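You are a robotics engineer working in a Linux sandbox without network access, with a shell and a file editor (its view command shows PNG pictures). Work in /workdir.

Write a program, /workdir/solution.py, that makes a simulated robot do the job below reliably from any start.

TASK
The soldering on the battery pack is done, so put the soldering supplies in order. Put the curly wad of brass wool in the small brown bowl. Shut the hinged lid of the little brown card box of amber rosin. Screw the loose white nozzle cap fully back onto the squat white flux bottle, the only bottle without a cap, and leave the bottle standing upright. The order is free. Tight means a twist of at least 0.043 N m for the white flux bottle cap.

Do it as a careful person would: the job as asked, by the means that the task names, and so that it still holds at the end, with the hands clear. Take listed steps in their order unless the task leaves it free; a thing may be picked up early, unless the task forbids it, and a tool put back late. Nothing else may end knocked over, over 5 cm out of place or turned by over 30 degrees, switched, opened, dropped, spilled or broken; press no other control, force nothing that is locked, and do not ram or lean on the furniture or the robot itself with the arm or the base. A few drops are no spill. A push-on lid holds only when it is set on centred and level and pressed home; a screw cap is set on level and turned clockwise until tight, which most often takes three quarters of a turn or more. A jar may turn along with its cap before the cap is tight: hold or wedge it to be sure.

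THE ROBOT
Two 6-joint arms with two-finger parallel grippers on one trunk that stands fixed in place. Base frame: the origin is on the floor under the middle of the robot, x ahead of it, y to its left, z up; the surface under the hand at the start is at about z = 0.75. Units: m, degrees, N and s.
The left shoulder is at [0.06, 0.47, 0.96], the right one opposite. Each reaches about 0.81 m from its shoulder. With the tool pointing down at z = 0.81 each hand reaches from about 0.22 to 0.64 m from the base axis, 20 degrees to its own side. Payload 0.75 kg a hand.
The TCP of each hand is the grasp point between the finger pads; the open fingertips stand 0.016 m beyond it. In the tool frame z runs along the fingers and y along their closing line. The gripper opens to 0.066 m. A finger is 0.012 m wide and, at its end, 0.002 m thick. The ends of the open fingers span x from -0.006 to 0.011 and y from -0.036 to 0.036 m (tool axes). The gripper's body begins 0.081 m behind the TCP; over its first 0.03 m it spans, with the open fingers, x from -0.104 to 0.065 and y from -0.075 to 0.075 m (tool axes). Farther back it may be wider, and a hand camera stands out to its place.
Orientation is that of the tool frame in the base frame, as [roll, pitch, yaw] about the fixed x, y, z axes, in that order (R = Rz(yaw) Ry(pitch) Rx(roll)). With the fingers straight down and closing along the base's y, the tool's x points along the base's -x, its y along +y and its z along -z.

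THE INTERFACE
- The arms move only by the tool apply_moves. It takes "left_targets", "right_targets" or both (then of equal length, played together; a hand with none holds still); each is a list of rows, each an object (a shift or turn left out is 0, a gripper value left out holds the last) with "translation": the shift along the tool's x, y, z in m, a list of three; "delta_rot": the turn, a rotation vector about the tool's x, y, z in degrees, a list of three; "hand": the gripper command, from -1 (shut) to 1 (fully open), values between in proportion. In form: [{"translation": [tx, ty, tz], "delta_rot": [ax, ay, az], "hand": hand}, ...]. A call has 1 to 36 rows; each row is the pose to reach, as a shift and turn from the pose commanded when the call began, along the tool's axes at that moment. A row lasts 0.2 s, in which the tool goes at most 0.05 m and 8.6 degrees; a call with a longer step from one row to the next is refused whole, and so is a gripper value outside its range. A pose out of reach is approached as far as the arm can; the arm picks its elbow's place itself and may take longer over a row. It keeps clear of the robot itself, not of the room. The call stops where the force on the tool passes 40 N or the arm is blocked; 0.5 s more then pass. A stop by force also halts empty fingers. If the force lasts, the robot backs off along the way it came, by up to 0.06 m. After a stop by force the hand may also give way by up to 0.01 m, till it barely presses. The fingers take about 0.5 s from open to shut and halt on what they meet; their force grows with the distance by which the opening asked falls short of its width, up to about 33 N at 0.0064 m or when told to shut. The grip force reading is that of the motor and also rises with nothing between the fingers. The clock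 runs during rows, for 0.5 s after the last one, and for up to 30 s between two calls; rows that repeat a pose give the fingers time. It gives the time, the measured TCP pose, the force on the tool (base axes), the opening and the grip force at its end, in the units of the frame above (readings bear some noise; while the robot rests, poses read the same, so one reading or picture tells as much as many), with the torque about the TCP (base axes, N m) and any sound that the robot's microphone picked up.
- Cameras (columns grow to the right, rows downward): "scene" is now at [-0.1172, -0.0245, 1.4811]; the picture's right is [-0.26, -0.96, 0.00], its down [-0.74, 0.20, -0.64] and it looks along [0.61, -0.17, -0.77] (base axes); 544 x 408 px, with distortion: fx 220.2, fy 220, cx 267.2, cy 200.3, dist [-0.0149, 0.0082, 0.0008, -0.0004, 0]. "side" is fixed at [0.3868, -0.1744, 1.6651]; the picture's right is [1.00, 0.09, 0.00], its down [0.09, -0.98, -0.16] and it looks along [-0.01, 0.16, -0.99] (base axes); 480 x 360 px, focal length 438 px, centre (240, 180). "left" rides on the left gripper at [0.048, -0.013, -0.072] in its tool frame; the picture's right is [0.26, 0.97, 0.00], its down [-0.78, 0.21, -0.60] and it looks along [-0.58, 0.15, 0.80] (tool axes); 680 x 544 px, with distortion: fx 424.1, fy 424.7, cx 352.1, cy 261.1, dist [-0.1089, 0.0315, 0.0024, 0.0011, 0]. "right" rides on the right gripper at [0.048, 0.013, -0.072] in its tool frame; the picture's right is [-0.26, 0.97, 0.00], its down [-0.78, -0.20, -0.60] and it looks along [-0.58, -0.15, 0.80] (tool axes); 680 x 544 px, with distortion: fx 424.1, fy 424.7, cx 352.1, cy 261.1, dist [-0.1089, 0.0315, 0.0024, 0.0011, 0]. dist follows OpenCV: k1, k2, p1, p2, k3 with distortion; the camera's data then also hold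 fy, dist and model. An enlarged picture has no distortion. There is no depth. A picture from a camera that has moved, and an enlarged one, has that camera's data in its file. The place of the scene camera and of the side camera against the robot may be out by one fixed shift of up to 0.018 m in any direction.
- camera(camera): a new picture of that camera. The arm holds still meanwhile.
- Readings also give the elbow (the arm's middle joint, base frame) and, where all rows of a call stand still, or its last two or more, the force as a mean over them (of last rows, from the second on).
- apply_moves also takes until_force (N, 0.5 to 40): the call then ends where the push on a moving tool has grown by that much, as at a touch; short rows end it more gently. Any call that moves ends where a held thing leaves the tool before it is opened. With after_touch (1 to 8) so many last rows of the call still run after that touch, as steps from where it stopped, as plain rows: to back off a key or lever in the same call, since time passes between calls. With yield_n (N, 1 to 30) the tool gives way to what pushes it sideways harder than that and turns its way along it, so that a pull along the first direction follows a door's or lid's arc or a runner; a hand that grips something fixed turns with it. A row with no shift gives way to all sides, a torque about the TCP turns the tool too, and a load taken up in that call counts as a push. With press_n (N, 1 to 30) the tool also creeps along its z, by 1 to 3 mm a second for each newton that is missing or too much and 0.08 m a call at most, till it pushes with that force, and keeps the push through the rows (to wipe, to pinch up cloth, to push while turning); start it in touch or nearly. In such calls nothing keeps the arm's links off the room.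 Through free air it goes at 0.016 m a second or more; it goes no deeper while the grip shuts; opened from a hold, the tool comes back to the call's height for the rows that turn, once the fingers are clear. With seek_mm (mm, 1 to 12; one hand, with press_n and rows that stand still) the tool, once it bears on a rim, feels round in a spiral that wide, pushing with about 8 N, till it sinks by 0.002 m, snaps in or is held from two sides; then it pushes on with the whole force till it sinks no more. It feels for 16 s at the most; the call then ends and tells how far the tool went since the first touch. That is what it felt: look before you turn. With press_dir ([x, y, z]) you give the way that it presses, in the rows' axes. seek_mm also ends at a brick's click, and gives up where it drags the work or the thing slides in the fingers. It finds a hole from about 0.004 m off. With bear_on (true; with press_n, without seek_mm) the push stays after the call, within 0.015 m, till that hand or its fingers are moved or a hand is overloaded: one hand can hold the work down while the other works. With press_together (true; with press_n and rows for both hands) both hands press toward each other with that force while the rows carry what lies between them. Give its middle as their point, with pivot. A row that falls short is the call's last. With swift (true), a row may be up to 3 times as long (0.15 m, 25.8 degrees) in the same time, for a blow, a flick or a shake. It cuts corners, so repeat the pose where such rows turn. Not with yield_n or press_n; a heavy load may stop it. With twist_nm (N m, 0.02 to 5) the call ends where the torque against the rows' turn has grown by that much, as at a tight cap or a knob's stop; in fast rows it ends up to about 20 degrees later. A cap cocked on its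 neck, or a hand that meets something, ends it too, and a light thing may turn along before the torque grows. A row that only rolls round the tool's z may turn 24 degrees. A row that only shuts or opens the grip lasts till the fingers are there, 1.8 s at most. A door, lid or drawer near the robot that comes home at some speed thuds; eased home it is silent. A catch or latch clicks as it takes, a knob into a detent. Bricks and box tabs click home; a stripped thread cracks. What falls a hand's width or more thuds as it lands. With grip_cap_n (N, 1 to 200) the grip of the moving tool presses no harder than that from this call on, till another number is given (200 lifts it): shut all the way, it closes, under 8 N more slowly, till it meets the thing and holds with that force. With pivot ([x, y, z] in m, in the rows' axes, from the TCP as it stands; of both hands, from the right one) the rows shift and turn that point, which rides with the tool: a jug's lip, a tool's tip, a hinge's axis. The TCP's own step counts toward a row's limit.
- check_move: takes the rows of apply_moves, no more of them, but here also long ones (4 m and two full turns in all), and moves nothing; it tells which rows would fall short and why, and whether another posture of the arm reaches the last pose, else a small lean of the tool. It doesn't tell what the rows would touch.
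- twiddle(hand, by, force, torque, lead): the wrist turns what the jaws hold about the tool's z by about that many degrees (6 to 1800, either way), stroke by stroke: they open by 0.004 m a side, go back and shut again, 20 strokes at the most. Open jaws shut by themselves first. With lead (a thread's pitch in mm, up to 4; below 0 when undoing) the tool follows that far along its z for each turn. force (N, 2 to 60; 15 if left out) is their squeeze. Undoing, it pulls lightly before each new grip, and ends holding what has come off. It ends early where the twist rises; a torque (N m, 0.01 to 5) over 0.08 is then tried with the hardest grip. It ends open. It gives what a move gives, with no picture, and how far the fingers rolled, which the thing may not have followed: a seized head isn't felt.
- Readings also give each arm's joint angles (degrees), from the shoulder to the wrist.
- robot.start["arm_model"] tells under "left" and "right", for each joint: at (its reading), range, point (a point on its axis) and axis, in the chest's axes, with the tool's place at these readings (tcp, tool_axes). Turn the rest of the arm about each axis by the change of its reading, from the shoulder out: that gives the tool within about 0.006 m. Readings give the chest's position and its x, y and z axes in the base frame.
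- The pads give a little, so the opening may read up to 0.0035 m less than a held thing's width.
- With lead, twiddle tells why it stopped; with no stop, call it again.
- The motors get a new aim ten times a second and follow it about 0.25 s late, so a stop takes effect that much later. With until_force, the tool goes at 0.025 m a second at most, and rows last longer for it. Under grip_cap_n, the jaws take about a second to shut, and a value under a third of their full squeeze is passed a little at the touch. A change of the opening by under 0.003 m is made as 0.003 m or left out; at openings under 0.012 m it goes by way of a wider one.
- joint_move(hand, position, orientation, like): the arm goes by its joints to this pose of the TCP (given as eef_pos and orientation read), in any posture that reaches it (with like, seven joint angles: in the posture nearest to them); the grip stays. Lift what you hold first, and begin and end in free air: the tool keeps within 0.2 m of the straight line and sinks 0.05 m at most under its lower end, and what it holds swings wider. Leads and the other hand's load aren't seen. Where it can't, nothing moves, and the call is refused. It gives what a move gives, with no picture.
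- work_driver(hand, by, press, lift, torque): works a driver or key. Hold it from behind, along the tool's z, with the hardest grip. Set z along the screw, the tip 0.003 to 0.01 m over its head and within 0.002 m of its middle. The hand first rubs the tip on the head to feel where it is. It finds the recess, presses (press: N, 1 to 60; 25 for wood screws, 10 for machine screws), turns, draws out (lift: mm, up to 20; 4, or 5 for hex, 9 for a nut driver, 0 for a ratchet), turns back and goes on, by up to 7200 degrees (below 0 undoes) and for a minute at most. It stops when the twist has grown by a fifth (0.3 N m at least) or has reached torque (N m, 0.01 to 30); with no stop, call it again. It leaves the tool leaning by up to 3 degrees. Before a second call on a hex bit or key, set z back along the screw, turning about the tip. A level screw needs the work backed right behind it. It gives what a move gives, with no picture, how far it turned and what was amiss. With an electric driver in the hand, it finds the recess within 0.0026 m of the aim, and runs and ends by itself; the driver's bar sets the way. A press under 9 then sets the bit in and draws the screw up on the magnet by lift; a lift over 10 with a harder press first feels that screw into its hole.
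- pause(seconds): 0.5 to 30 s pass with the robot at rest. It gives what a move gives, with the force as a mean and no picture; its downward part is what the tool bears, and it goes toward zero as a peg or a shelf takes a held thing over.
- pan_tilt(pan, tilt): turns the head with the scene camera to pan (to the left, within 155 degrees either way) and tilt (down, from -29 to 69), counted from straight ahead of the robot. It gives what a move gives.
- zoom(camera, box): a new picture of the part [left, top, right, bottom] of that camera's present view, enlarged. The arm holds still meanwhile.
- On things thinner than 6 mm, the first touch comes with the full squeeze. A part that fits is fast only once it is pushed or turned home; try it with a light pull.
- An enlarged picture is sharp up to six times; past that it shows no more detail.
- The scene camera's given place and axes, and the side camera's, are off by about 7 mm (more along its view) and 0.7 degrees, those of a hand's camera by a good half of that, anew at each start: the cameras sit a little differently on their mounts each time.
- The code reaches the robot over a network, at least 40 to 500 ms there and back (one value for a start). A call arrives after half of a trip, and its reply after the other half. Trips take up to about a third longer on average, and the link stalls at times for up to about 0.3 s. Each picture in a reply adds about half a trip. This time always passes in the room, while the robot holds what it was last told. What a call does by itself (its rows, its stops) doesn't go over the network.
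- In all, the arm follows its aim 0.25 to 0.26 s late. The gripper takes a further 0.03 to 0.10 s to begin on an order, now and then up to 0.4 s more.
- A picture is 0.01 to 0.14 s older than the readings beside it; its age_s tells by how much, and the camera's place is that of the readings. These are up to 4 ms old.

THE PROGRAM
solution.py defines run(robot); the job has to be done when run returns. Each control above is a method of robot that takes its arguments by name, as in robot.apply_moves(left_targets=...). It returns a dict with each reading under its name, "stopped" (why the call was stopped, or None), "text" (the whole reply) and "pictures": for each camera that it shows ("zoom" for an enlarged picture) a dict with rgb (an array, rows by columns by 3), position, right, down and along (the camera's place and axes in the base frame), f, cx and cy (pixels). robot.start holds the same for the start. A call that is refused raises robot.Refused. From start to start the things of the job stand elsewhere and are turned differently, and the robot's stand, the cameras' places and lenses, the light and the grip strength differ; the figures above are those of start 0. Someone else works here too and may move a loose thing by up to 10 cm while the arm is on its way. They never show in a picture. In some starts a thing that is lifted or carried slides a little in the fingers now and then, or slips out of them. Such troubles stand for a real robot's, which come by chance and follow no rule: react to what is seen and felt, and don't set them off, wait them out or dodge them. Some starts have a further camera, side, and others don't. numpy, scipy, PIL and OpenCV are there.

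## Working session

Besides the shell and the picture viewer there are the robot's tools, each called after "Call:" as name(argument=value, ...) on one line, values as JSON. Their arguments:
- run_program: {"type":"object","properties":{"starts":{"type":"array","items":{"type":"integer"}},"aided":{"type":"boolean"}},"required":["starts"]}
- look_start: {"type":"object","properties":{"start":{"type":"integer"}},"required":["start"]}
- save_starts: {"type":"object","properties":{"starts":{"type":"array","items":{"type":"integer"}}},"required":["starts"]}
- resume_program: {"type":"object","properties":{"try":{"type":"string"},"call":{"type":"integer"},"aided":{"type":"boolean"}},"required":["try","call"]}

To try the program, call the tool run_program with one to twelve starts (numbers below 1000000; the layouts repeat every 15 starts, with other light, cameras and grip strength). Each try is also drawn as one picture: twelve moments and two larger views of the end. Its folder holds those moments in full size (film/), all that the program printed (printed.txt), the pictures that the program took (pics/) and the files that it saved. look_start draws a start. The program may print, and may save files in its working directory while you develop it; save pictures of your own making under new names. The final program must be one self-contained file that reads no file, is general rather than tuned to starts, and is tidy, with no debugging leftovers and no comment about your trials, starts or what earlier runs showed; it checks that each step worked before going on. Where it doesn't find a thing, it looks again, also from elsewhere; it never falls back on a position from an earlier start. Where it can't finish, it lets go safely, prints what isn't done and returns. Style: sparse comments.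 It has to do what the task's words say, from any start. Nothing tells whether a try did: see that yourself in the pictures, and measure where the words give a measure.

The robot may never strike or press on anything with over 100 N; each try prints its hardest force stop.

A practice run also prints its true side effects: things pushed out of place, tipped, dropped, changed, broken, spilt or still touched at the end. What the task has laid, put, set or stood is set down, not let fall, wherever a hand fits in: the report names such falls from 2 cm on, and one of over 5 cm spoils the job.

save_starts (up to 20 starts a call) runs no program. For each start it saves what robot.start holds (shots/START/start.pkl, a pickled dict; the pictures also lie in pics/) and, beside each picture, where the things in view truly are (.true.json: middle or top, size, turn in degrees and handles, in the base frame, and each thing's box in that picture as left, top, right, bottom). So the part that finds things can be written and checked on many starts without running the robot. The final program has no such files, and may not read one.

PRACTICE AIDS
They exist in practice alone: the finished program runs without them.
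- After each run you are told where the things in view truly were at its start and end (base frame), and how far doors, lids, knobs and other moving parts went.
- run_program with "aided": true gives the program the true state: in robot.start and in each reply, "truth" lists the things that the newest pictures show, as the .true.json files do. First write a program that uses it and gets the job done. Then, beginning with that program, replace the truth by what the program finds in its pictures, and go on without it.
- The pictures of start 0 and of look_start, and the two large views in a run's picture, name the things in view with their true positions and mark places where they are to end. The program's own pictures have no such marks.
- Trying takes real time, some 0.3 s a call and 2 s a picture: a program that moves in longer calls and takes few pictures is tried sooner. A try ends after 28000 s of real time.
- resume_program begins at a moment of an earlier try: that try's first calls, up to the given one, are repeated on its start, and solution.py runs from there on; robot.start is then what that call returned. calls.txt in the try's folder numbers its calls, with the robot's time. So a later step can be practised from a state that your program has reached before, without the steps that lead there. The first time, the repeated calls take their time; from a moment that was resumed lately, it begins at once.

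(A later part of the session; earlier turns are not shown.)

Call:
run_program(starts=[147,148,149,150,151,152,153,154,155,156,157,158], aided=true)

```text
start 147: the program ran to its end; ended at 335 s after 224 calls; force stops 0; side effects: none; picture: runs/030_start147/film.png
truly, at the start (base frame, m): brass wool wad middle [0.434, -0.117, 0.758], turned -90.0 degrees; brown scrap bowl middle [0.546, -0.28, 0.764], turned 163.0 degrees; rosin box lid middle [0.469, 0.02, 0.779], turned to 110.0 degrees (shut 0.0, open 140.0); white flux bottle middle [0.512, -0.072, 0.785], turned -4.0 degrees; red balance wire middle [0.281, 0.081, 0.798]; yellow balance wire middle [0.278, 0.09, 0.795]; white balance wire middle [0.272, 0.065, 0.797]; grey power lead middle [0.359, 0.141, 0.779]; bare battery pack middle [0.297, 0.074, 0.773], turned -106.0 degrees; work lamp head middle [0.512, 0.194, 0.919], turned to -0.0 degrees (shut -35.0, open 35.0); solder wire middle [0.413, 0.142, 0.78]; red power lead middle [0.225, 0.062, 0.79]; solder spool middle [0.425, 0.14, 0.763], turned -90.0 degrees; pink wire offcut middle [0.371, 0.15, 0.751]; steel tweezers middle [0.287, 0.201, 0.754], turned -69.0 degrees; tweezers leg middle [0.287, 0.187, 0.754], turned to -0.0 degrees (shut 0.0, open 5.0)
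truly, at the end (base frame, m): brass wool wad middle [0.55, -0.278, 0.769], turned -123.0 degrees; brown scrap bowl middle [0.547, -0.28, 0.764], turned 163.0 degrees; rosin box lid middle [0.447, 0.019, 0.765], turned to -0.0 degrees (shut 0.0, open 140.0); white flux bottle middle [0.438, -0.134, 0.785], turned 8.0 degrees; white flux bottle cap middle [0.438, -0.134, 0.827], turned 6.0 degrees; iron switch middle [0.304, -0.165, 0.773], turned to -12.0 degrees (shut -12.0, open 12.0); soldering iron middle [0.328, -0.117, 0.76], turned -118.0 degrees; combination pliers middle [0.352, -0.301, 0.758], turned -90.0 degrees; pliers handle middle [0.325, -0.323, 0.758], turned to 0.0 degrees (shut 0.0, open 32.0); work lamp head middle [0.512, 0.194, 0.919], turned to -0.0 degrees (shut -35.0, open 35.0); direct socket middle [0.414, 0.382, 0.805], turned -88.0 degrees; test bulb middle [0.47, 0.454, 0.876], turned -88.0 degrees; rosin box middle [0.449, 0.019, 0.757], turned -90.0 degrees; yellow balance wire middle [0.278, 0.09, 0.795]; red balance wire middle [0.281, 0.081, 0.798]; steel tweezers middle [0.287, 0.201, 0.754], turned -69.0 degrees
truly, parts that move: rosin box lid turns from 0 (shut) to 140 (open) degrees: 110 at the start, -0 to 110 on the way, -0 at the end; work lamp head turns from -35 (shut) to 35 (open) degrees: -0 at the start, -0 to -0 on the way, -0 at the end; tweezers leg turns from 0 (shut) to 5 (open) degrees: -0 at the start, -0 to -0 on the way, -0 at the end; iron switch turns from -12 (shut) to 12 (open) degrees: -12 at the start, -12 to -12 on the way, -12 at the end; pliers handle turns from 0 (shut) to 32 (open) degrees: 0 at the start, 0 to 0 on the way, 0 at the end; glue gun trigger turns from 0 (shut) to 20 (open) degrees: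 -0 at the start, -0 to -0 on the way, -0 at the end

start 148: the program ran to its end; ended at 319 s after 195 calls; force stops 0; side effects: none; picture: runs/030_start148/film.png
truly, at the start (base frame, m): brass wool wad middle [0.479, -0.089, 0.758], turned 162.0 degrees; brown scrap bowl middle [0.569, -0.199, 0.764], turned -89.0 degrees; rosin box lid middle [0.469, 0.07, 0.779], turned to 110.0 degrees (shut 0.0, open 140.0); white flux bottle middle [0.567, -0.058, 0.785], turned 58.0 degrees; red balance wire middle [0.281, 0.131, 0.798]; white balance wire middle [0.272, 0.115, 0.797]; yellow balance wire middle [0.278, 0.14, 0.795]; work lamp head middle [0.512, 0.243, 0.919], turned to -0.0 degrees (shut -35.0, open 35.0); bare battery pack middle [0.297, 0.124, 0.773], turned -106.0 degrees; grey power lead middle [0.359, 0.191, 0.779]; red power lead middle [0.225, 0.112, 0.79]; solder wire middle [0.413, 0.192, 0.78]; iron switch middle [0.304, -0.115, 0.773], turned to -12.0 degrees (shut -12.0, open 12.0); solder spool middle [0.425, 0.19, 0.763], turned -90.0 degrees; pink wire offcut middle [0.371, 0.2, 0.751]; rosin box middle [0.45, 0.07, 0.757], turned -90.0 degrees
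truly, at the end (base frame, m): brass wool wad middle [0.574, -0.195, 0.772], turned 134.0 degrees; brown scrap bowl middle [0.569, -0.199, 0.764], turned -89.0 degrees; rosin box lid middle [0.447, 0.069, 0.765], turned to -0.0 degrees (shut 0.0, open 140.0); white flux bottle middle [0.444, -0.144, 0.785], turned -38.0 degrees; white flux bottle cap middle [0.444, -0.144, 0.827], turned 166.0 degrees; combination pliers middle [0.352, -0.251, 0.758], turned -90.0 degrees; pliers handle middle [0.324, -0.273, 0.758], turned to 0.0 degrees (shut 0.0, open 32.0); iron switch middle [0.304, -0.115, 0.773], turned to -12.0 degrees (shut -12.0, open 12.0); soldering iron middle [0.328, -0.067, 0.76], turned -118.0 degrees; work lamp head middle [0.512, 0.243, 0.919], turned to -0.0 degrees (shut -35.0, open 35.0); red balance wire middle [0.281, 0.131, 0.798]; yellow balance wire middle [0.278, 0.14, 0.795]; white balance wire middle [0.272, 0.115, 0.797]; grey power lead middle [0.359, 0.191, 0.779]; tweezers leg middle [0.287, 0.237, 0.754], turned to -0.0 degrees (shut 0.0, open 5.0); steel tweezers middle [0.287, 0.251, 0.754], turned -69.0 degrees
truly, parts that move: rosin box lid turns from 0 (shut) to 140 (open) degrees: 110 at the start, -0 to 110 on the way, -0 at the end; work lamp head turns from -35 (shut) to 35 (open) degrees: -0 at the start, -0 to -0 on the way, -0 at the end; iron switch turns from -12 (shut) to 12 (open) degrees: -12 at the start, -12 to -12 on the way, -12 at the end; pliers handle turns from 0 (shut) to 32 (open) degrees: 0 at the start, 0 to 0 on the way, 0 at the end; tweezers leg turns from 0 (shut) to 5 (open) degrees: -0 at the start, -0 to -0 on the way, -0 at the end; glue gun trigger turns from 0 (shut) to 20 (open) degrees: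 -0 at the start, -0 to -0 on the way, -0 at the end

start 149: the program ran to its end; ended at 313 s after 207 calls; force stops 0; side effects: none; picture: runs/030_start149/film.png
truly, at the start (base frame, m): brass wool wad middle [0.51, -0.103, 0.758], turned 13.0 degrees; brown scrap bowl middle [0.549, -0.26, 0.764], turned -4.0 degrees; rosin box lid middle [0.519, 0.07, 0.779], turned to 110.0 degrees (shut 0.0, open 140.0); white flux bottle middle [0.603, -0.043, 0.785], turned 107.0 degrees; white balance wire middle [0.322, 0.115, 0.797]; red balance wire middle [0.331, 0.131, 0.798]; yellow balance wire middle [0.328, 0.14, 0.795]; red power lead middle [0.275, 0.112, 0.79]; bare battery pack middle [0.347, 0.124, 0.773], turned -106.0 degrees; grey power lead middle [0.409, 0.191, 0.779]; solder wire middle [0.463, 0.192, 0.78]; combination pliers middle [0.402, -0.251, 0.758], turned -90.0 degrees; pliers handle middle [0.374, -0.273, 0.758], turned to 0.0 degrees (shut 0.0, open 32.0); iron switch middle [0.354, -0.115, 0.773], turned to -12.0 degrees (shut -12.0, open 12.0); pink wire offcut middle [0.421, 0.2, 0.751]; work lamp head middle [0.562, 0.243, 0.919], turned to -0.0 degrees (shut -35.0, open 35.0)
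truly, at the end (base frame, m): brass wool wad middle [0.548, -0.257, 0.773], turned 0.0 degrees; brown scrap bowl middle [0.547, -0.258, 0.764], turned -4.0 degrees; rosin box lid middle [0.497, 0.07, 0.765], turned to -0.0 degrees (shut 0.0, open 140.0); white flux bottle middle [0.462, -0.148, 0.785], turned -153.0 degrees; white flux bottle cap middle [0.462, -0.148, 0.827], turned 140.0 degrees; combination pliers middle [0.402, -0.251, 0.758], turned -90.0 degrees; iron switch middle [0.354, -0.115, 0.773], turned to -12.0 degrees (shut -12.0, open 12.0); pliers handle middle [0.374, -0.273, 0.758], turned to 0.0 degrees (shut 0.0, open 32.0); soldering iron middle [0.378, -0.067, 0.76], turned -118.0 degrees; yellow balance wire middle [0.328, 0.14, 0.795]; red balance wire middle [0.331, 0.131, 0.798]; white balance wire middle [0.322, 0.115, 0.797]; work lamp head middle [0.562, 0.243, 0.919], turned to -0.0 degrees (shut -35.0, open 35.0); red power lead middle [0.275, 0.112, 0.79]; iron cord middle [0.381, -0.344, 0.683]; tweezers leg middle [0.337, 0.237, 0.754], turned to -0.0 degrees (shut 0.0, open 5.0)
truly, parts that move: rosin box lid turns from 0 (shut) to 140 (open) degrees: 110 at the start, -0 to 110 on the way, -0 at the end; pliers handle turns from 0 (shut) to 32 (open) degrees: 0 at the start, 0 to 0 on the way, 0 at the end; iron switch turns from -12 (shut) to 12 (open) degrees: -12 at the start, -12 to -12 on the way, -12 at the end; work lamp head turns from -35 (shut) to 35 (open) degrees: -0 at the start, -0 to -0 on the way, -0 at the end; tweezers leg turns from 0 (shut) to 5 (open) degrees: -0 at the start, -0 to -0 on the way, -0 at the end; glue gun trigger turns from 0 (shut) to 20 (open) degrees: -0 at the start, -0 to -0 on the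 way, -0 at the end

start 150: the program ran to its end; ended at 267 s after 207 calls; force stops 0; side effects: none; picture: runs/030_start150/film.png
truly, at the start (base frame, m): brass wool wad middle [0.479, -0.039, 0.758], turned 97.0 degrees; brown scrap bowl middle [0.516, -0.245, 0.764], turned -114.0 degrees; rosin box lid middle [0.469, 0.07, 0.779], turned to 110.0 degrees (shut 0.0, open 140.0); white flux bottle middle [0.567, -0.031, 0.785], turned 132.0 degrees; work lamp head middle [0.512, 0.244, 0.919], turned to -0.0 degrees (shut -35.0, open 35.0); red balance wire middle [0.281, 0.131, 0.798]; yellow balance wire middle [0.278, 0.14, 0.795]; white balance wire middle [0.272, 0.115, 0.797]; grey power lead middle [0.359, 0.191, 0.779]; red power lead middle [0.225, 0.112, 0.79]; bare battery pack middle [0.297, 0.124, 0.773], turned -106.0 degrees; solder wire middle [0.413, 0.192, 0.78]; iron switch middle [0.304, -0.115, 0.773], turned to -12.0 degrees (shut -12.0, open 12.0); solder spool middle [0.425, 0.19, 0.763], turned -90.0 degrees; pink wire offcut middle [0.371, 0.2, 0.751]; tweezers leg middle [0.287, 0.237, 0.754], turned to -0.0 degrees (shut 0.0, open 5.0)
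truly, at the end (base frame, m): brass wool wad middle [0.518, -0.251, 0.772], turned 66.0 degrees; brown scrap bowl middle [0.517, -0.245, 0.764], turned -113.0 degrees; rosin box lid middle [0.447, 0.069, 0.765], turned to -0.0 degrees (shut 0.0, open 140.0); white flux bottle middle [0.432, -0.119, 0.785], turned -111.0 degrees; white flux bottle cap middle [0.432, -0.119, 0.827], turned 92.0 degrees; combination pliers middle [0.352, -0.251, 0.758], turned -90.0 degrees; pliers handle middle [0.325, -0.273, 0.758], turned to 0.0 degrees (shut 0.0, open 32.0); iron switch middle [0.304, -0.115, 0.773], turned to -12.0 degrees (shut -12.0, open 12.0); soldering iron middle [0.328, -0.067, 0.76], turned -118.0 degrees; work lamp head middle [0.512, 0.244, 0.919], turned to -0.0 degrees (shut -35.0, open 35.0); yellow balance wire middle [0.278, 0.14, 0.795]; red balance wire middle [0.281, 0.131, 0.798]; white balance wire middle [0.272, 0.115, 0.797]; grey power lead middle [0.359, 0.191, 0.779]; tweezers leg middle [0.287, 0.237, 0.754], turned to -0.0 degrees (shut 0.0, open 5.0); steel tweezers middle [0.287, 0.251, 0.754], turned -69.0 degrees
truly, parts that move: rosin box lid turns from 0 (shut) to 140 (open) degrees: 110 at the start, -0 to 110 on the way, -0 at the end; work lamp head turns from -35 (shut) to 35 (open) degrees: -0 at the start, -0 to -0 on the way, -0 at the end; iron switch turns from -12 (shut) to 12 (open) degrees: -12 at the start, -12 to -12 on the way, -12 at the end; tweezers leg turns from 0 (shut) to 5 (open) degrees: -0 at the start, -0 to -0 on the way, -0 at the end; pliers handle turns from 0 (shut) to 32 (open) degrees: 0 at the start, 0 to 0 on the way, 0 at the end; glue gun trigger turns from 0 (shut) to 20 (open) degrees: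 -0 at the start, -0 to -0 on the way, -0 at the end

start 151: the program ran to its end; ended at 290 s after 208 calls; force stops 0; side effects: none; picture: runs/030_start151/film.png
truly, at the start (base frame, m): brass wool wad middle [0.482, -0.034, 0.758], turned 9.0 degrees; brown scrap bowl middle [0.54, -0.311, 0.764], turned 156.0 degrees; rosin box lid middle [0.469, 0.07, 0.779], turned to 110.0 degrees (shut 0.0, open 140.0); white flux bottle middle [0.555, -0.043, 0.785], turned 172.0 degrees; work lamp head middle [0.512, 0.243, 0.919], turned to -0.0 degrees (shut -35.0, open 35.0); solder wire middle [0.413, 0.192, 0.78]; grey power lead middle [0.359, 0.191, 0.779]; solder spool middle [0.425, 0.19, 0.763], turned -90.0 degrees; bare battery pack middle [0.297, 0.124, 0.773], turned -106.0 degrees; pink wire offcut middle [0.371, 0.2, 0.751]; battery case lid middle [0.402, 0.272, 0.765], turned 88.0 degrees; rosin box middle [0.45, 0.07, 0.757], turned -90.0 degrees; red power lead middle [0.225, 0.112, 0.79]; steel tweezers middle [0.287, 0.251, 0.754], turned -69.0 degrees; tweezers leg middle [0.287, 0.237, 0.754], turned to -0.0 degrees (shut 0.0, open 5.0); glue gun cord middle [0.398, 0.302, 0.751]
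truly, at the end (base frame, m): brass wool wad middle [0.535, -0.307, 0.77], turned -26.0 degrees; brown scrap bowl middle [0.54, -0.309, 0.764], turned 158.0 degrees; rosin box lid middle [0.447, 0.07, 0.765], turned to -0.0 degrees (shut 0.0, open 140.0); white flux bottle middle [0.444, -0.137, 0.785], turned 14.0 degrees; white flux bottle cap middle [0.444, -0.137, 0.827], turned -155.0 degrees; combination pliers middle [0.352, -0.251, 0.758], turned -90.0 degrees; pliers handle middle [0.324, -0.273, 0.758], turned to 0.0 degrees (shut 0.0, open 32.0); iron switch middle [0.304, -0.115, 0.773], turned to -12.0 degrees (shut -12.0, open 12.0); soldering iron middle [0.328, -0.067, 0.76], turned -118.0 degrees; work lamp head middle [0.512, 0.243, 0.919], turned to -0.0 degrees (shut -35.0, open 35.0); grey power lead middle [0.359, 0.191, 0.779]; tweezers leg middle [0.287, 0.237, 0.754], turned to -0.0 degrees (shut 0.0, open 5.0); steel tweezers middle [0.287, 0.251, 0.754], turned -69.0 degrees; red power lead middle [0.225, 0.112, 0.79]; iron cord middle [0.331, -0.344, 0.683]; solder wire middle [0.413, 0.192, 0.78]
truly, parts that move: rosin box lid turns from 0 (shut) to 140 (open) degrees: 110 at the start, -0 to 110 on the way, -0 at the end; work lamp head turns from -35 (shut) to 35 (open) degrees: -0 at the start, -0 to -0 on the way, -0 at the end; tweezers leg turns from 0 (shut) to 5 (open) degrees: -0 at the start, -0 to -0 on the way, -0 at the end; iron switch turns from -12 (shut) to 12 (open) degrees: -12 at the start, -12 to -12 on the way, -12 at the end; pliers handle turns from 0 (shut) to 32 (open) degrees: 0 at the start, 0 to 0 on the way, 0 at the end; glue gun trigger turns from 0 (shut) to 20 (open) degrees: -0 at the start, -0 to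 -0 on the way, -0 at the end

start 152: the program ran to its end; ended at 269 s after 195 calls; force stops 0; side effects: none; picture: runs/030_start152/film.png
truly, at the start (base frame, m): brass wool wad middle [0.434, -0.117, 0.758], turned -90.0 degrees; brown scrap bowl middle [0.527, -0.325, 0.764], turned 69.0 degrees; rosin box lid middle [0.469, 0.02, 0.779], turned to 110.0 degrees (shut 0.0, open 140.0); white flux bottle middle [0.516, -0.092, 0.785], turned 15.0 degrees; red balance wire middle [0.281, 0.081, 0.798]; white balance wire middle [0.272, 0.065, 0.797]; yellow balance wire middle [0.278, 0.09, 0.795]; combination pliers middle [0.352, -0.301, 0.758], turned -90.0 degrees; pliers handle middle [0.324, -0.323, 0.758], turned to 0.0 degrees (shut 0.0, open 32.0); red power lead middle [0.225, 0.062, 0.79]; bare battery pack middle [0.297, 0.074, 0.773], turned -106.0 degrees; work lamp head middle [0.512, 0.193, 0.919], turned to -0.0 degrees (shut -35.0, open 35.0); grey power lead middle [0.359, 0.141, 0.779]; iron switch middle [0.304, -0.165, 0.773], turned to -12.0 degrees (shut -12.0, open 12.0); solder wire middle [0.413, 0.142, 0.78]; soldering iron middle [0.328, -0.117, 0.76], turned -118.0 degrees
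truly, at the end (base frame, m): brass wool wad middle [0.532, -0.323, 0.772], turned -115.0 degrees; brown scrap bowl middle [0.53, -0.325, 0.764], turned 70.0 degrees; rosin box lid middle [0.448, 0.019, 0.765], turned to -0.0 degrees (shut 0.0, open 140.0); white flux bottle middle [0.44, -0.137, 0.785], turned -117.0 degrees; white flux bottle cap middle [0.44, -0.137, 0.827], turned -143.0 degrees; iron switch middle [0.304, -0.165, 0.773], turned to -12.0 degrees (shut -12.0, open 12.0); soldering iron middle [0.328, -0.117, 0.76], turned -118.0 degrees; combination pliers middle [0.352, -0.301, 0.758], turned -90.0 degrees; pliers handle middle [0.324, -0.323, 0.758], turned to 0.0 degrees (shut 0.0, open 32.0); work lamp head middle [0.512, 0.193, 0.919], turned to -0.0 degrees (shut -35.0, open 35.0); direct socket middle [0.414, 0.382, 0.805], turned -88.0 degrees; test bulb middle [0.471, 0.454, 0.876], turned -88.0 degrees; grey spare knob middle [0.366, 0.39, 0.785], turned to -0.0 degrees (shut -135.0, open 135.0); rosin box middle [0.45, 0.019, 0.757], turned -90.0 degrees; yellow balance wire middle [0.278, 0.09, 0.795]; red balance wire middle [0.281, 0.081, 0.798]
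truly, parts that move: rosin box lid turns from 0 (shut) to 140 (open) degrees: 110 at the start, -0 to 110 on the way, -0 at the end; pliers handle turns from 0 (shut) to 32 (open) degrees: 0 at the start, 0 to 0 on the way, 0 at the end; work lamp head turns from -35 (shut) to 35 (open) degrees: -0 at the start, -0 to -0 on the way, -0 at the end; iron switch turns from -12 (shut) to 12 (open) degrees: -12 at the start, -12 to -12 on the way, -12 at the end; grey spare knob turns from -135 (shut) to 135 (open) degrees: -0 at the start, -0 to -0 on the way, -0 at the end; tweezers leg turns from 0 (shut) to 5 (open) degrees: -0 at the start, -0 to -0 on the way, -0 at the end; black spare knob turns from -135 (shut) to 135 (open) degrees: -0 at the start, -0 to -0 on the way, -0 at the end; glue gun trigger turns from 0 (shut) to 20 (open) degrees: -0 at the start, -0 to -0 on the way, -0 at the end

start 153: the program ran to its end; ended at 309 s after 215 calls; force stops 0; side effects: none; picture: runs/030_start153/film.png
truly, at the start (base frame, m): brass wool wad middle [0.469, -0.04, 0.758], turned -77.0 degrees; brown scrap bowl middle [0.565, -0.246, 0.764], turned -45.0 degrees; rosin box lid middle [0.469, 0.07, 0.779], turned to 110.0 degrees (shut 0.0, open 140.0); white flux bottle middle [0.557, -0.043, 0.785], turned 173.0 degrees; red balance wire middle [0.281, 0.131, 0.798]; white balance wire middle [0.272, 0.115, 0.797]; yellow balance wire middle [0.278, 0.14, 0.795]; work lamp head middle [0.512, 0.243, 0.919], turned to -0.0 degrees (shut -35.0, open 35.0); bare battery pack middle [0.297, 0.124, 0.773], turned -106.0 degrees; grey power lead middle [0.359, 0.191, 0.779]; red power lead middle [0.225, 0.112, 0.79]; iron switch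 middle [0.304, -0.115, 0.773], turned to -12.0 degrees (shut -12.0, open 12.0); combination pliers middle [0.352, -0.251, 0.758], turned -90.0 degrees; solder wire middle [0.413, 0.192, 0.78]; pliers handle middle [0.324, -0.273, 0.758], turned to 0.0 degrees (shut 0.0, open 32.0); soldering iron middle [0.328, -0.067, 0.76], turned -118.0 degrees
truly, at the end (base frame, m): brass wool wad middle [0.564, -0.246, 0.771], turned -106.0 degrees; brown scrap bowl middle [0.563, -0.247, 0.764], turned -46.0 degrees; rosin box lid middle [0.448, 0.069, 0.765], turned to -0.0 degrees (shut 0.0, open 140.0); white flux bottle middle [0.44, -0.128, 0.785], turned 69.0 degrees; white flux bottle cap middle [0.44, -0.128, 0.827], turned -86.0 degrees; combination pliers middle [0.352, -0.251, 0.758], turned -90.0 degrees; pliers handle middle [0.324, -0.273, 0.758], turned to 0.0 degrees (shut 0.0, open 32.0); iron switch middle [0.304, -0.115, 0.773], turned to -12.0 degrees (shut -12.0, open 12.0); soldering iron middle [0.328, -0.067, 0.76], turned -118.0 degrees; work lamp head middle [0.512, 0.243, 0.919], turned to -0.0 degrees (shut -35.0, open 35.0); red balance wire middle [0.281, 0.131, 0.798]; yellow balance wire middle [0.278, 0.14, 0.795]; white balance wire middle [0.272, 0.115, 0.797]; grey power lead middle [0.359, 0.191, 0.779]; tweezers leg middle [0.287, 0.237, 0.754], turned to -0.0 degrees (shut 0.0, open 5.0); steel tweezers middle [0.287, 0.251, 0.754], turned -69.0 degrees
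truly, parts that move: rosin box lid turns from 0 (shut) to 140 (open) degrees: 110 at the start, -0 to 110 on the way, -0 at the end; work lamp head turns from -35 (shut) to 35 (open) degrees: -0 at the start, -0 to -0 on the way, -0 at the end; iron switch turns from -12 (shut) to 12 (open) degrees: -12 at the start, -12 to -12 on the way, -12 at the end; pliers handle turns from 0 (shut) to 32 (open) degrees: 0 at the start, 0 to 0 on the way, 0 at the end; tweezers leg turns from 0 (shut) to 5 (open) degrees: -0 at the start, -0 to -0 on the way, -0 at the end; glue gun trigger turns from 0 (shut) to 20 (open) degrees: -0 at the start, -0 to -0 on the way, -0 at the end

start 154: the program ran to its end; ended at 273 s after 204 calls; force stops 0; side effects: none; picture: runs/030_start154/film.png
truly, at the start (base frame, m): brass wool wad middle [0.443, -0.08, 0.758], turned -76.0 degrees; brown scrap bowl middle [0.564, -0.208, 0.764], turned -129.0 degrees; rosin box lid middle [0.469, 0.07, 0.779], turned to 110.0 degrees (shut 0.0, open 140.0); white flux bottle middle [0.543, -0.048, 0.785], turned 158.0 degrees; combination pliers middle [0.352, -0.251, 0.758], turned -90.0 degrees; iron switch middle [0.304, -0.115, 0.773], turned to -12.0 degrees (shut -12.0, open 12.0); white balance wire middle [0.272, 0.115, 0.797]; red balance wire middle [0.281, 0.131, 0.798]; pliers handle middle [0.324, -0.273, 0.758], turned to 0.0 degrees (shut 0.0, open 32.0); yellow balance wire middle [0.278, 0.14, 0.795]; red power lead middle [0.225, 0.112, 0.79]; soldering iron middle [0.328, -0.067, 0.76], turned -118.0 degrees; bare battery pack middle [0.297, 0.124, 0.773], turned -106.0 degrees; white flux bottle cap middle [0.54, -0.115, 0.768], turned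 -90.0 degrees; grey power lead middle [0.359, 0.191, 0.779]; work lamp head middle [0.512, 0.243, 0.919], turned to -0.0 degrees (shut -35.0, open 35.0)
truly, at the end (base frame, m): brass wool wad middle [0.564, -0.202, 0.772], turned -49.0 degrees; brown scrap bowl middle [0.565, -0.204, 0.764], turned -131.0 degrees; rosin box lid middle [0.447, 0.069, 0.765], turned to -0.0 degrees (shut 0.0, open 140.0); white flux bottle middle [0.441, -0.126, 0.785], turned -66.0 degrees; white flux bottle cap middle [0.441, -0.126, 0.827], turned 71.0 degrees; combination pliers middle [0.352, -0.251, 0.758], turned -90.0 degrees; pliers handle middle [0.324, -0.273, 0.758], turned to 0.0 degrees (shut 0.0, open 32.0); iron switch middle [0.304, -0.115, 0.773], turned to -12.0 degrees (shut -12.0, open 12.0); soldering iron middle [0.328, -0.067, 0.76], turned -118.0 degrees; work lamp head middle [0.512, 0.243, 0.919], turned to -0.0 degrees (shut -35.0, open 35.0); yellow balance wire middle [0.278, 0.14, 0.795]; red balance wire middle [0.281, 0.131, 0.798]; white balance wire middle [0.272, 0.115, 0.797]; grey power lead middle [0.359, 0.191, 0.779]; tweezers leg middle [0.287, 0.237, 0.754], turned to -0.0 degrees (shut 0.0, open 5.0); steel tweezers middle [0.287, 0.251, 0.754], turned -69.0 degrees
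truly, parts that move: rosin box lid turns from 0 (shut) to 140 (open) degrees: 110 at the start, -0 to 110 on the way, -0 at the end; iron switch turns from -12 (shut) to 12 (open) degrees: -12 at the start, -12 to -12 on the way, -12 at the end; pliers handle turns from 0 (shut) to 32 (open) degrees: 0 at the start, 0 to 0 on the way, 0 at the end; work lamp head turns from -35 (shut) to 35 (open) degrees: -0 at the start, -0 to -0 on the way, -0 at the end; tweezers leg turns from 0 (shut) to 5 (open) degrees: -0 at the start, -0 to -0 on the way, -0 at the end; glue gun trigger turns from 0 (shut) to 20 (open) degrees: -0 at the start, -0 to -0 on the way, -0 at the end

start 155: the program ran to its end; ended at 279 s after 196 calls; force stops 0; side effects: none; picture: runs/030_start155/film.png
truly, at the start (base frame, m): brass wool wad middle [0.445, -0.048, 0.758], turned -156.0 degrees; brown scrap bowl middle [0.568, -0.283, 0.764], turned -91.0 degrees; rosin box lid middle [0.469, 0.07, 0.779], turned to 110.0 degrees (shut 0.0, open 140.0); white flux bottle middle [0.527, -0.054, 0.785], turned 88.0 degrees; work lamp head middle [0.512, 0.244, 0.919], turned to -0.0 degrees (shut -35.0, open 35.0); solder wire middle [0.413, 0.192, 0.78]; grey power lead middle [0.359, 0.191, 0.779]; solder spool middle [0.425, 0.19, 0.763], turned -90.0 degrees; pink wire offcut middle [0.371, 0.2, 0.751]; bare battery pack middle [0.297, 0.124, 0.773], turned -106.0 degrees; battery case lid middle [0.402, 0.272, 0.765], turned 88.0 degrees; rosin box middle [0.45, 0.07, 0.757], turned -90.0 degrees; red power lead middle [0.225, 0.112, 0.79]; steel tweezers middle [0.287, 0.251, 0.754], turned -69.0 degrees; tweezers leg middle [0.287, 0.237, 0.754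], turned to -0.0 degrees (shut 0.0, open 5.0); glue gun cord middle [0.398, 0.302, 0.751]
truly, at the end (base frame, m): brass wool wad middle [0.569, -0.282, 0.771], turned 177.0 degrees; brown scrap bowl middle [0.568, -0.281, 0.764], turned -92.0 degrees; rosin box lid middle [0.447, 0.069, 0.765], turned to -0.0 degrees (shut 0.0, open 140.0); white flux bottle middle [0.433, -0.133, 0.785], turned -44.0 degrees; white flux bottle cap middle [0.433, -0.133, 0.827], turned -147.0 degrees; combination pliers middle [0.352, -0.251, 0.758], turned -90.0 degrees; pliers handle middle [0.325, -0.273, 0.758], turned to 0.0 degrees (shut 0.0, open 32.0); iron switch middle [0.304, -0.115, 0.773], turned to -12.0 degrees (shut -12.0, open 12.0); soldering iron middle [0.328, -0.067, 0.76], turned -118.0 degrees; work lamp head middle [0.512, 0.244, 0.919], turned to -0.0 degrees (shut -35.0, open 35.0); grey power lead middle [0.359, 0.191, 0.779]; tweezers leg middle [0.287, 0.237, 0.754], turned to -0.0 degrees (shut 0.0, open 5.0); steel tweezers middle [0.287, 0.251, 0.754], turned -69.0 degrees; iron cord middle [0.332, -0.344, 0.683]; red power lead middle [0.225, 0.112, 0.79]; solder wire middle [0.413, 0.192, 0.78]
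truly, parts that move: rosin box lid turns from 0 (shut) to 140 (open) degrees: 110 at the start, -0 to 110 on the way, -0 at the end; work lamp head turns from -35 (shut) to 35 (open) degrees: -0 at the start, -0 to -0 on the way, -0 at the end; tweezers leg turns from 0 (shut) to 5 (open) degrees: -0 at the start, -0 to -0 on the way, -0 at the end; pliers handle turns from 0 (shut) to 32 (open) degrees: 0 at the start, 0 to 0 on the way, 0 at the end; iron switch turns from -12 (shut) to 12 (open) degrees: -12 at the start, -12 to -12 on the way, -12 at the end; glue gun trigger turns from 0 (shut) to 20 (open) degrees: -0 at the start, -0 to -0 on the way, -0 at the end

start 156: the program ran to its end; ended at 290 s after 201 calls; force stops 0; side effects: none; picture: runs/030_start156/film.png
truly, at the start (base frame, m): brass wool wad middle [0.518, -0.029, 0.758], turned -110.0 degrees; brown scrap bowl middle [0.563, -0.26, 0.764], turned 160.0 degrees; rosin box lid middle [0.519, 0.07, 0.779], turned to 110.0 degrees (shut 0.0, open 140.0); white flux bottle middle [0.603, -0.054, 0.785], turned 94.0 degrees; white balance wire middle [0.322, 0.115, 0.797]; red balance wire middle [0.331, 0.131, 0.798]; yellow balance wire middle [0.328, 0.14, 0.795]; red power lead middle [0.275, 0.112, 0.79]; bare battery pack middle [0.347, 0.124, 0.773], turned -106.0 degrees; grey power lead middle [0.409, 0.191, 0.779]; solder wire middle [0.463, 0.192, 0.78]; pink wire offcut middle [0.421, 0.2, 0.751]; tweezers leg middle [0.337, 0.237, 0.754], turned to -0.0 degrees (shut 0.0, open 5.0); steel tweezers middle [0.337, 0.251, 0.754], turned -69.0 degrees; solder spool middle [0.475, 0.19, 0.763], turned -90.0 degrees; iron switch middle [0.354,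 -0.115, 0.773], turned to -12.0 degrees (shut -12.0, open 12.0)
truly, at the end (base frame, m): brass wool wad middle [0.567, -0.257, 0.77], turned -129.0 degrees; brown scrap bowl middle [0.563, -0.26, 0.764], turned 160.0 degrees; rosin box lid middle [0.497, 0.07, 0.765], turned to -0.0 degrees (shut 0.0, open 140.0); white flux bottle middle [0.492, -0.143, 0.785], turned -4.0 degrees; white flux bottle cap middle [0.492, -0.143, 0.827], turned -130.0 degrees; combination pliers middle [0.402, -0.251, 0.758], turned -90.0 degrees; iron switch middle [0.354, -0.115, 0.773], turned to -12.0 degrees (shut -12.0, open 12.0); pliers handle middle [0.375, -0.273, 0.758], turned to 0.0 degrees (shut 0.0, open 32.0); soldering iron middle [0.378, -0.067, 0.76], turned -118.0 degrees; yellow balance wire middle [0.328, 0.14, 0.795]; red balance wire middle [0.331, 0.131, 0.798]; white balance wire middle [0.322, 0.115, 0.797]; red power lead middle [0.275, 0.112, 0.79]; iron cord middle [0.382, -0.344, 0.683]; work lamp head middle [0.562, 0.244, 0.919], turned to -0.0 degrees (shut -35.0, open 35.0); tweezers leg middle [0.337, 0.237, 0.754], turned to -0.0 degrees (shut 0.0, open 5.0)
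truly, parts that move: rosin box lid turns from 0 (shut) to 140 (open) degrees: 110 at the start, -0 to 110 on the way, -0 at the end; tweezers leg turns from 0 (shut) to 5 (open) degrees: -0 at the start, -0 to -0 on the way, -0 at the end; iron switch turns from -12 (shut) to 12 (open) degrees: -12 at the start, -12 to -12 on the way, -12 at the end; pliers handle turns from 0 (shut) to 32 (open) degrees: 0 at the start, 0 to 0 on the way, 0 at the end; work lamp head turns from -35 (shut) to 35 (open) degrees: -0 at the start, -0 to -0 on the way, -0 at the end; glue gun trigger turns from 0 (shut) to 20 (open) degrees: -0 at the start, -0 to -0 on the way, -0 at the end

start 157: the program ran to its end; ended at 363 s after 214 calls; force stops 0; side effects: none; picture: runs/030_start157/film.png
truly, at the start (base frame, m): brass wool wad middle [0.444, -0.084, 0.758], turned -108.0 degrees; brown scrap bowl middle [0.504, -0.295, 0.764], turned 176.0 degrees; rosin box lid middle [0.469, 0.07, 0.779], turned to 110.0 degrees (shut 0.0, open 140.0); white flux bottle middle [0.542, -0.06, 0.785], turned -68.0 degrees; iron switch middle [0.304, -0.115, 0.773], turned to -12.0 degrees (shut -12.0, open 12.0); combination pliers middle [0.352, -0.251, 0.758], turned -90.0 degrees; pliers handle middle [0.324, -0.273, 0.758], turned to 0.0 degrees (shut 0.0, open 32.0); soldering iron middle [0.328, -0.067, 0.76], turned -118.0 degrees; red balance wire middle [0.281, 0.131, 0.798]; white balance wire middle [0.272, 0.115, 0.797]; yellow balance wire middle [0.278, 0.14, 0.795]; red power lead middle [0.225, 0.112, 0.79]; bare battery pack middle [0.297, 0.124, 0.773], turned -106.0 degrees; white flux bottle cap middle [0.54, -0.115, 0.768], turned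 -90.0 degrees; work lamp head middle [0.512, 0.243, 0.919], turned to -0.0 degrees (shut -35.0, open 35.0); grey power lead middle [0.359, 0.191, 0.779]
truly, at the end (base frame, m): brass wool wad middle [0.51, -0.293, 0.772], turned -144.0 degrees; brown scrap bowl middle [0.507, -0.296, 0.764], turned 177.0 degrees; rosin box lid middle [0.447, 0.069, 0.765], turned to -0.0 degrees (shut 0.0, open 140.0); white flux bottle middle [0.439, -0.124, 0.785], turned 140.0 degrees; white flux bottle cap middle [0.439, -0.124, 0.827], turned 157.0 degrees; combination pliers middle [0.352, -0.251, 0.758], turned -90.0 degrees; pliers handle middle [0.324, -0.273, 0.758], turned to 0.0 degrees (shut 0.0, open 32.0); iron switch middle [0.304, -0.115, 0.773], turned to -12.0 degrees (shut -12.0, open 12.0); soldering iron middle [0.328, -0.067, 0.76], turned -118.0 degrees; work lamp head middle [0.512, 0.243, 0.919], turned to -0.0 degrees (shut -35.0, open 35.0); yellow balance wire middle [0.278, 0.14, 0.795]; red balance wire middle [0.281, 0.131, 0.798]; white balance wire middle [0.272, 0.115, 0.797]; grey power lead middle [0.359, 0.191, 0.779]; tweezers leg middle [0.287, 0.237, 0.754], turned to -0.0 degrees (shut 0.0, open 5.0); steel tweezers middle [0.287, 0.251, 0.754], turned -69.0 degrees
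truly, parts that move: rosin box lid turns from 0 (shut) to 140 (open) degrees: 110 at the start, -0 to 110 on the way, -0 at the end; iron switch turns from -12 (shut) to 12 (open) degrees: -12 at the start, -12 to -12 on the way, -12 at the end; pliers handle turns from 0 (shut) to 32 (open) degrees: 0 at the start, 0 to 0 on the way, 0 at the end; work lamp head turns from -35 (shut) to 35 (open) degrees: -0 at the start, -0 to -0 on the way, -0 at the end; tweezers leg turns from 0 (shut) to 5 (open) degrees: -0 at the start, -0 to -0 on the way, -0 at the end; glue gun trigger turns from 0 (shut) to 20 (open) degrees: -0 at the start, -0 to -0 on the way, -0 at the end

start 158: the program ran to its end; ended at 263 s after 188 calls; force stops 0; side effects: none; picture: runs/030_start158/film.png
truly, at the start (base frame, m): brass wool wad middle [0.477, -0.113, 0.758], turned 171.0 degrees; brown scrap bowl middle [0.537, -0.269, 0.764], turned -55.0 degrees; rosin box lid middle [0.469, 0.07, 0.779], turned to 110.0 degrees (shut 0.0, open 140.0); white flux bottle middle [0.524, -0.025, 0.785], turned 163.0 degrees; red balance wire middle [0.281, 0.131, 0.798]; white balance wire middle [0.272, 0.115, 0.797]; yellow balance wire middle [0.278, 0.14, 0.795]; bare battery pack middle [0.297, 0.124, 0.773], turned -106.0 degrees; work lamp head middle [0.512, 0.243, 0.919], turned to -0.0 degrees (shut -35.0, open 35.0); grey power lead middle [0.359, 0.191, 0.779]; solder wire middle [0.413, 0.192, 0.78]; solder spool middle [0.425, 0.19, 0.763], turned -90.0 degrees; rosin box middle [0.45, 0.07, 0.757], turned -90.0 degrees; pink wire offcut middle [0.371, 0.2, 0.751]; tweezers leg middle [0.287, 0.237, 0.754], turned to -0.0 degrees (shut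 0.0, open 5.0); steel tweezers middle [0.287, 0.251, 0.754], turned -69.0 degrees
truly, at the end (base frame, m): brass wool wad middle [0.545, -0.269, 0.772], turned 136.0 degrees; brown scrap bowl middle [0.538, -0.269, 0.764], turned -55.0 degrees; rosin box lid middle [0.447, 0.069, 0.765], turned to -0.0 degrees (shut 0.0, open 140.0); white flux bottle middle [0.422, -0.121, 0.785], turned 25.0 degrees; white flux bottle cap middle [0.422, -0.121, 0.827], turned -124.0 degrees; combination pliers middle [0.352, -0.251, 0.758], turned -90.0 degrees; pliers handle middle [0.324, -0.273, 0.758], turned to 0.0 degrees (shut 0.0, open 32.0); iron switch middle [0.304, -0.115, 0.773], turned to -12.0 degrees (shut -12.0, open 12.0); soldering iron middle [0.328, -0.067, 0.76], turned -118.0 degrees; work lamp head middle [0.512, 0.243, 0.919], turned to -0.0 degrees (shut -35.0, open 35.0); red balance wire middle [0.281, 0.131, 0.798]; yellow balance wire middle [0.278, 0.14, 0.795]; white balance wire middle [0.272, 0.115, 0.797]; grey power lead middle [0.359, 0.191, 0.779]; tweezers leg middle [0.287, 0.237, 0.754], turned to -0.0 degrees (shut 0.0, open 5.0); steel tweezers middle [0.287, 0.251, 0.754], turned -69.0 degrees
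truly, parts that move: rosin box lid turns from 0 (shut) to 140 (open) degrees: 110 at the start, -0 to 110 on the way, -0 at the end; work lamp head turns from -35 (shut) to 35 (open) degrees: -0 at the start, -0 to -0 on the way, -0 at the end; tweezers leg turns from 0 (shut) to 5 (open) degrees: -0 at the start, -0 to -0 on the way, -0 at the end; iron switch turns from -12 (shut) to 12 (open) degrees: -12 at the start, -12 to -12 on the way, -12 at the end; pliers handle turns from 0 (shut) to 32 (open) degrees: 0 at the start, 0 to 0 on the way, 0 at the end; glue gun trigger turns from 0 (shut) to 20 (open) degrees: -0 at the start, -0 to -0 on the way, -0 at the end
```

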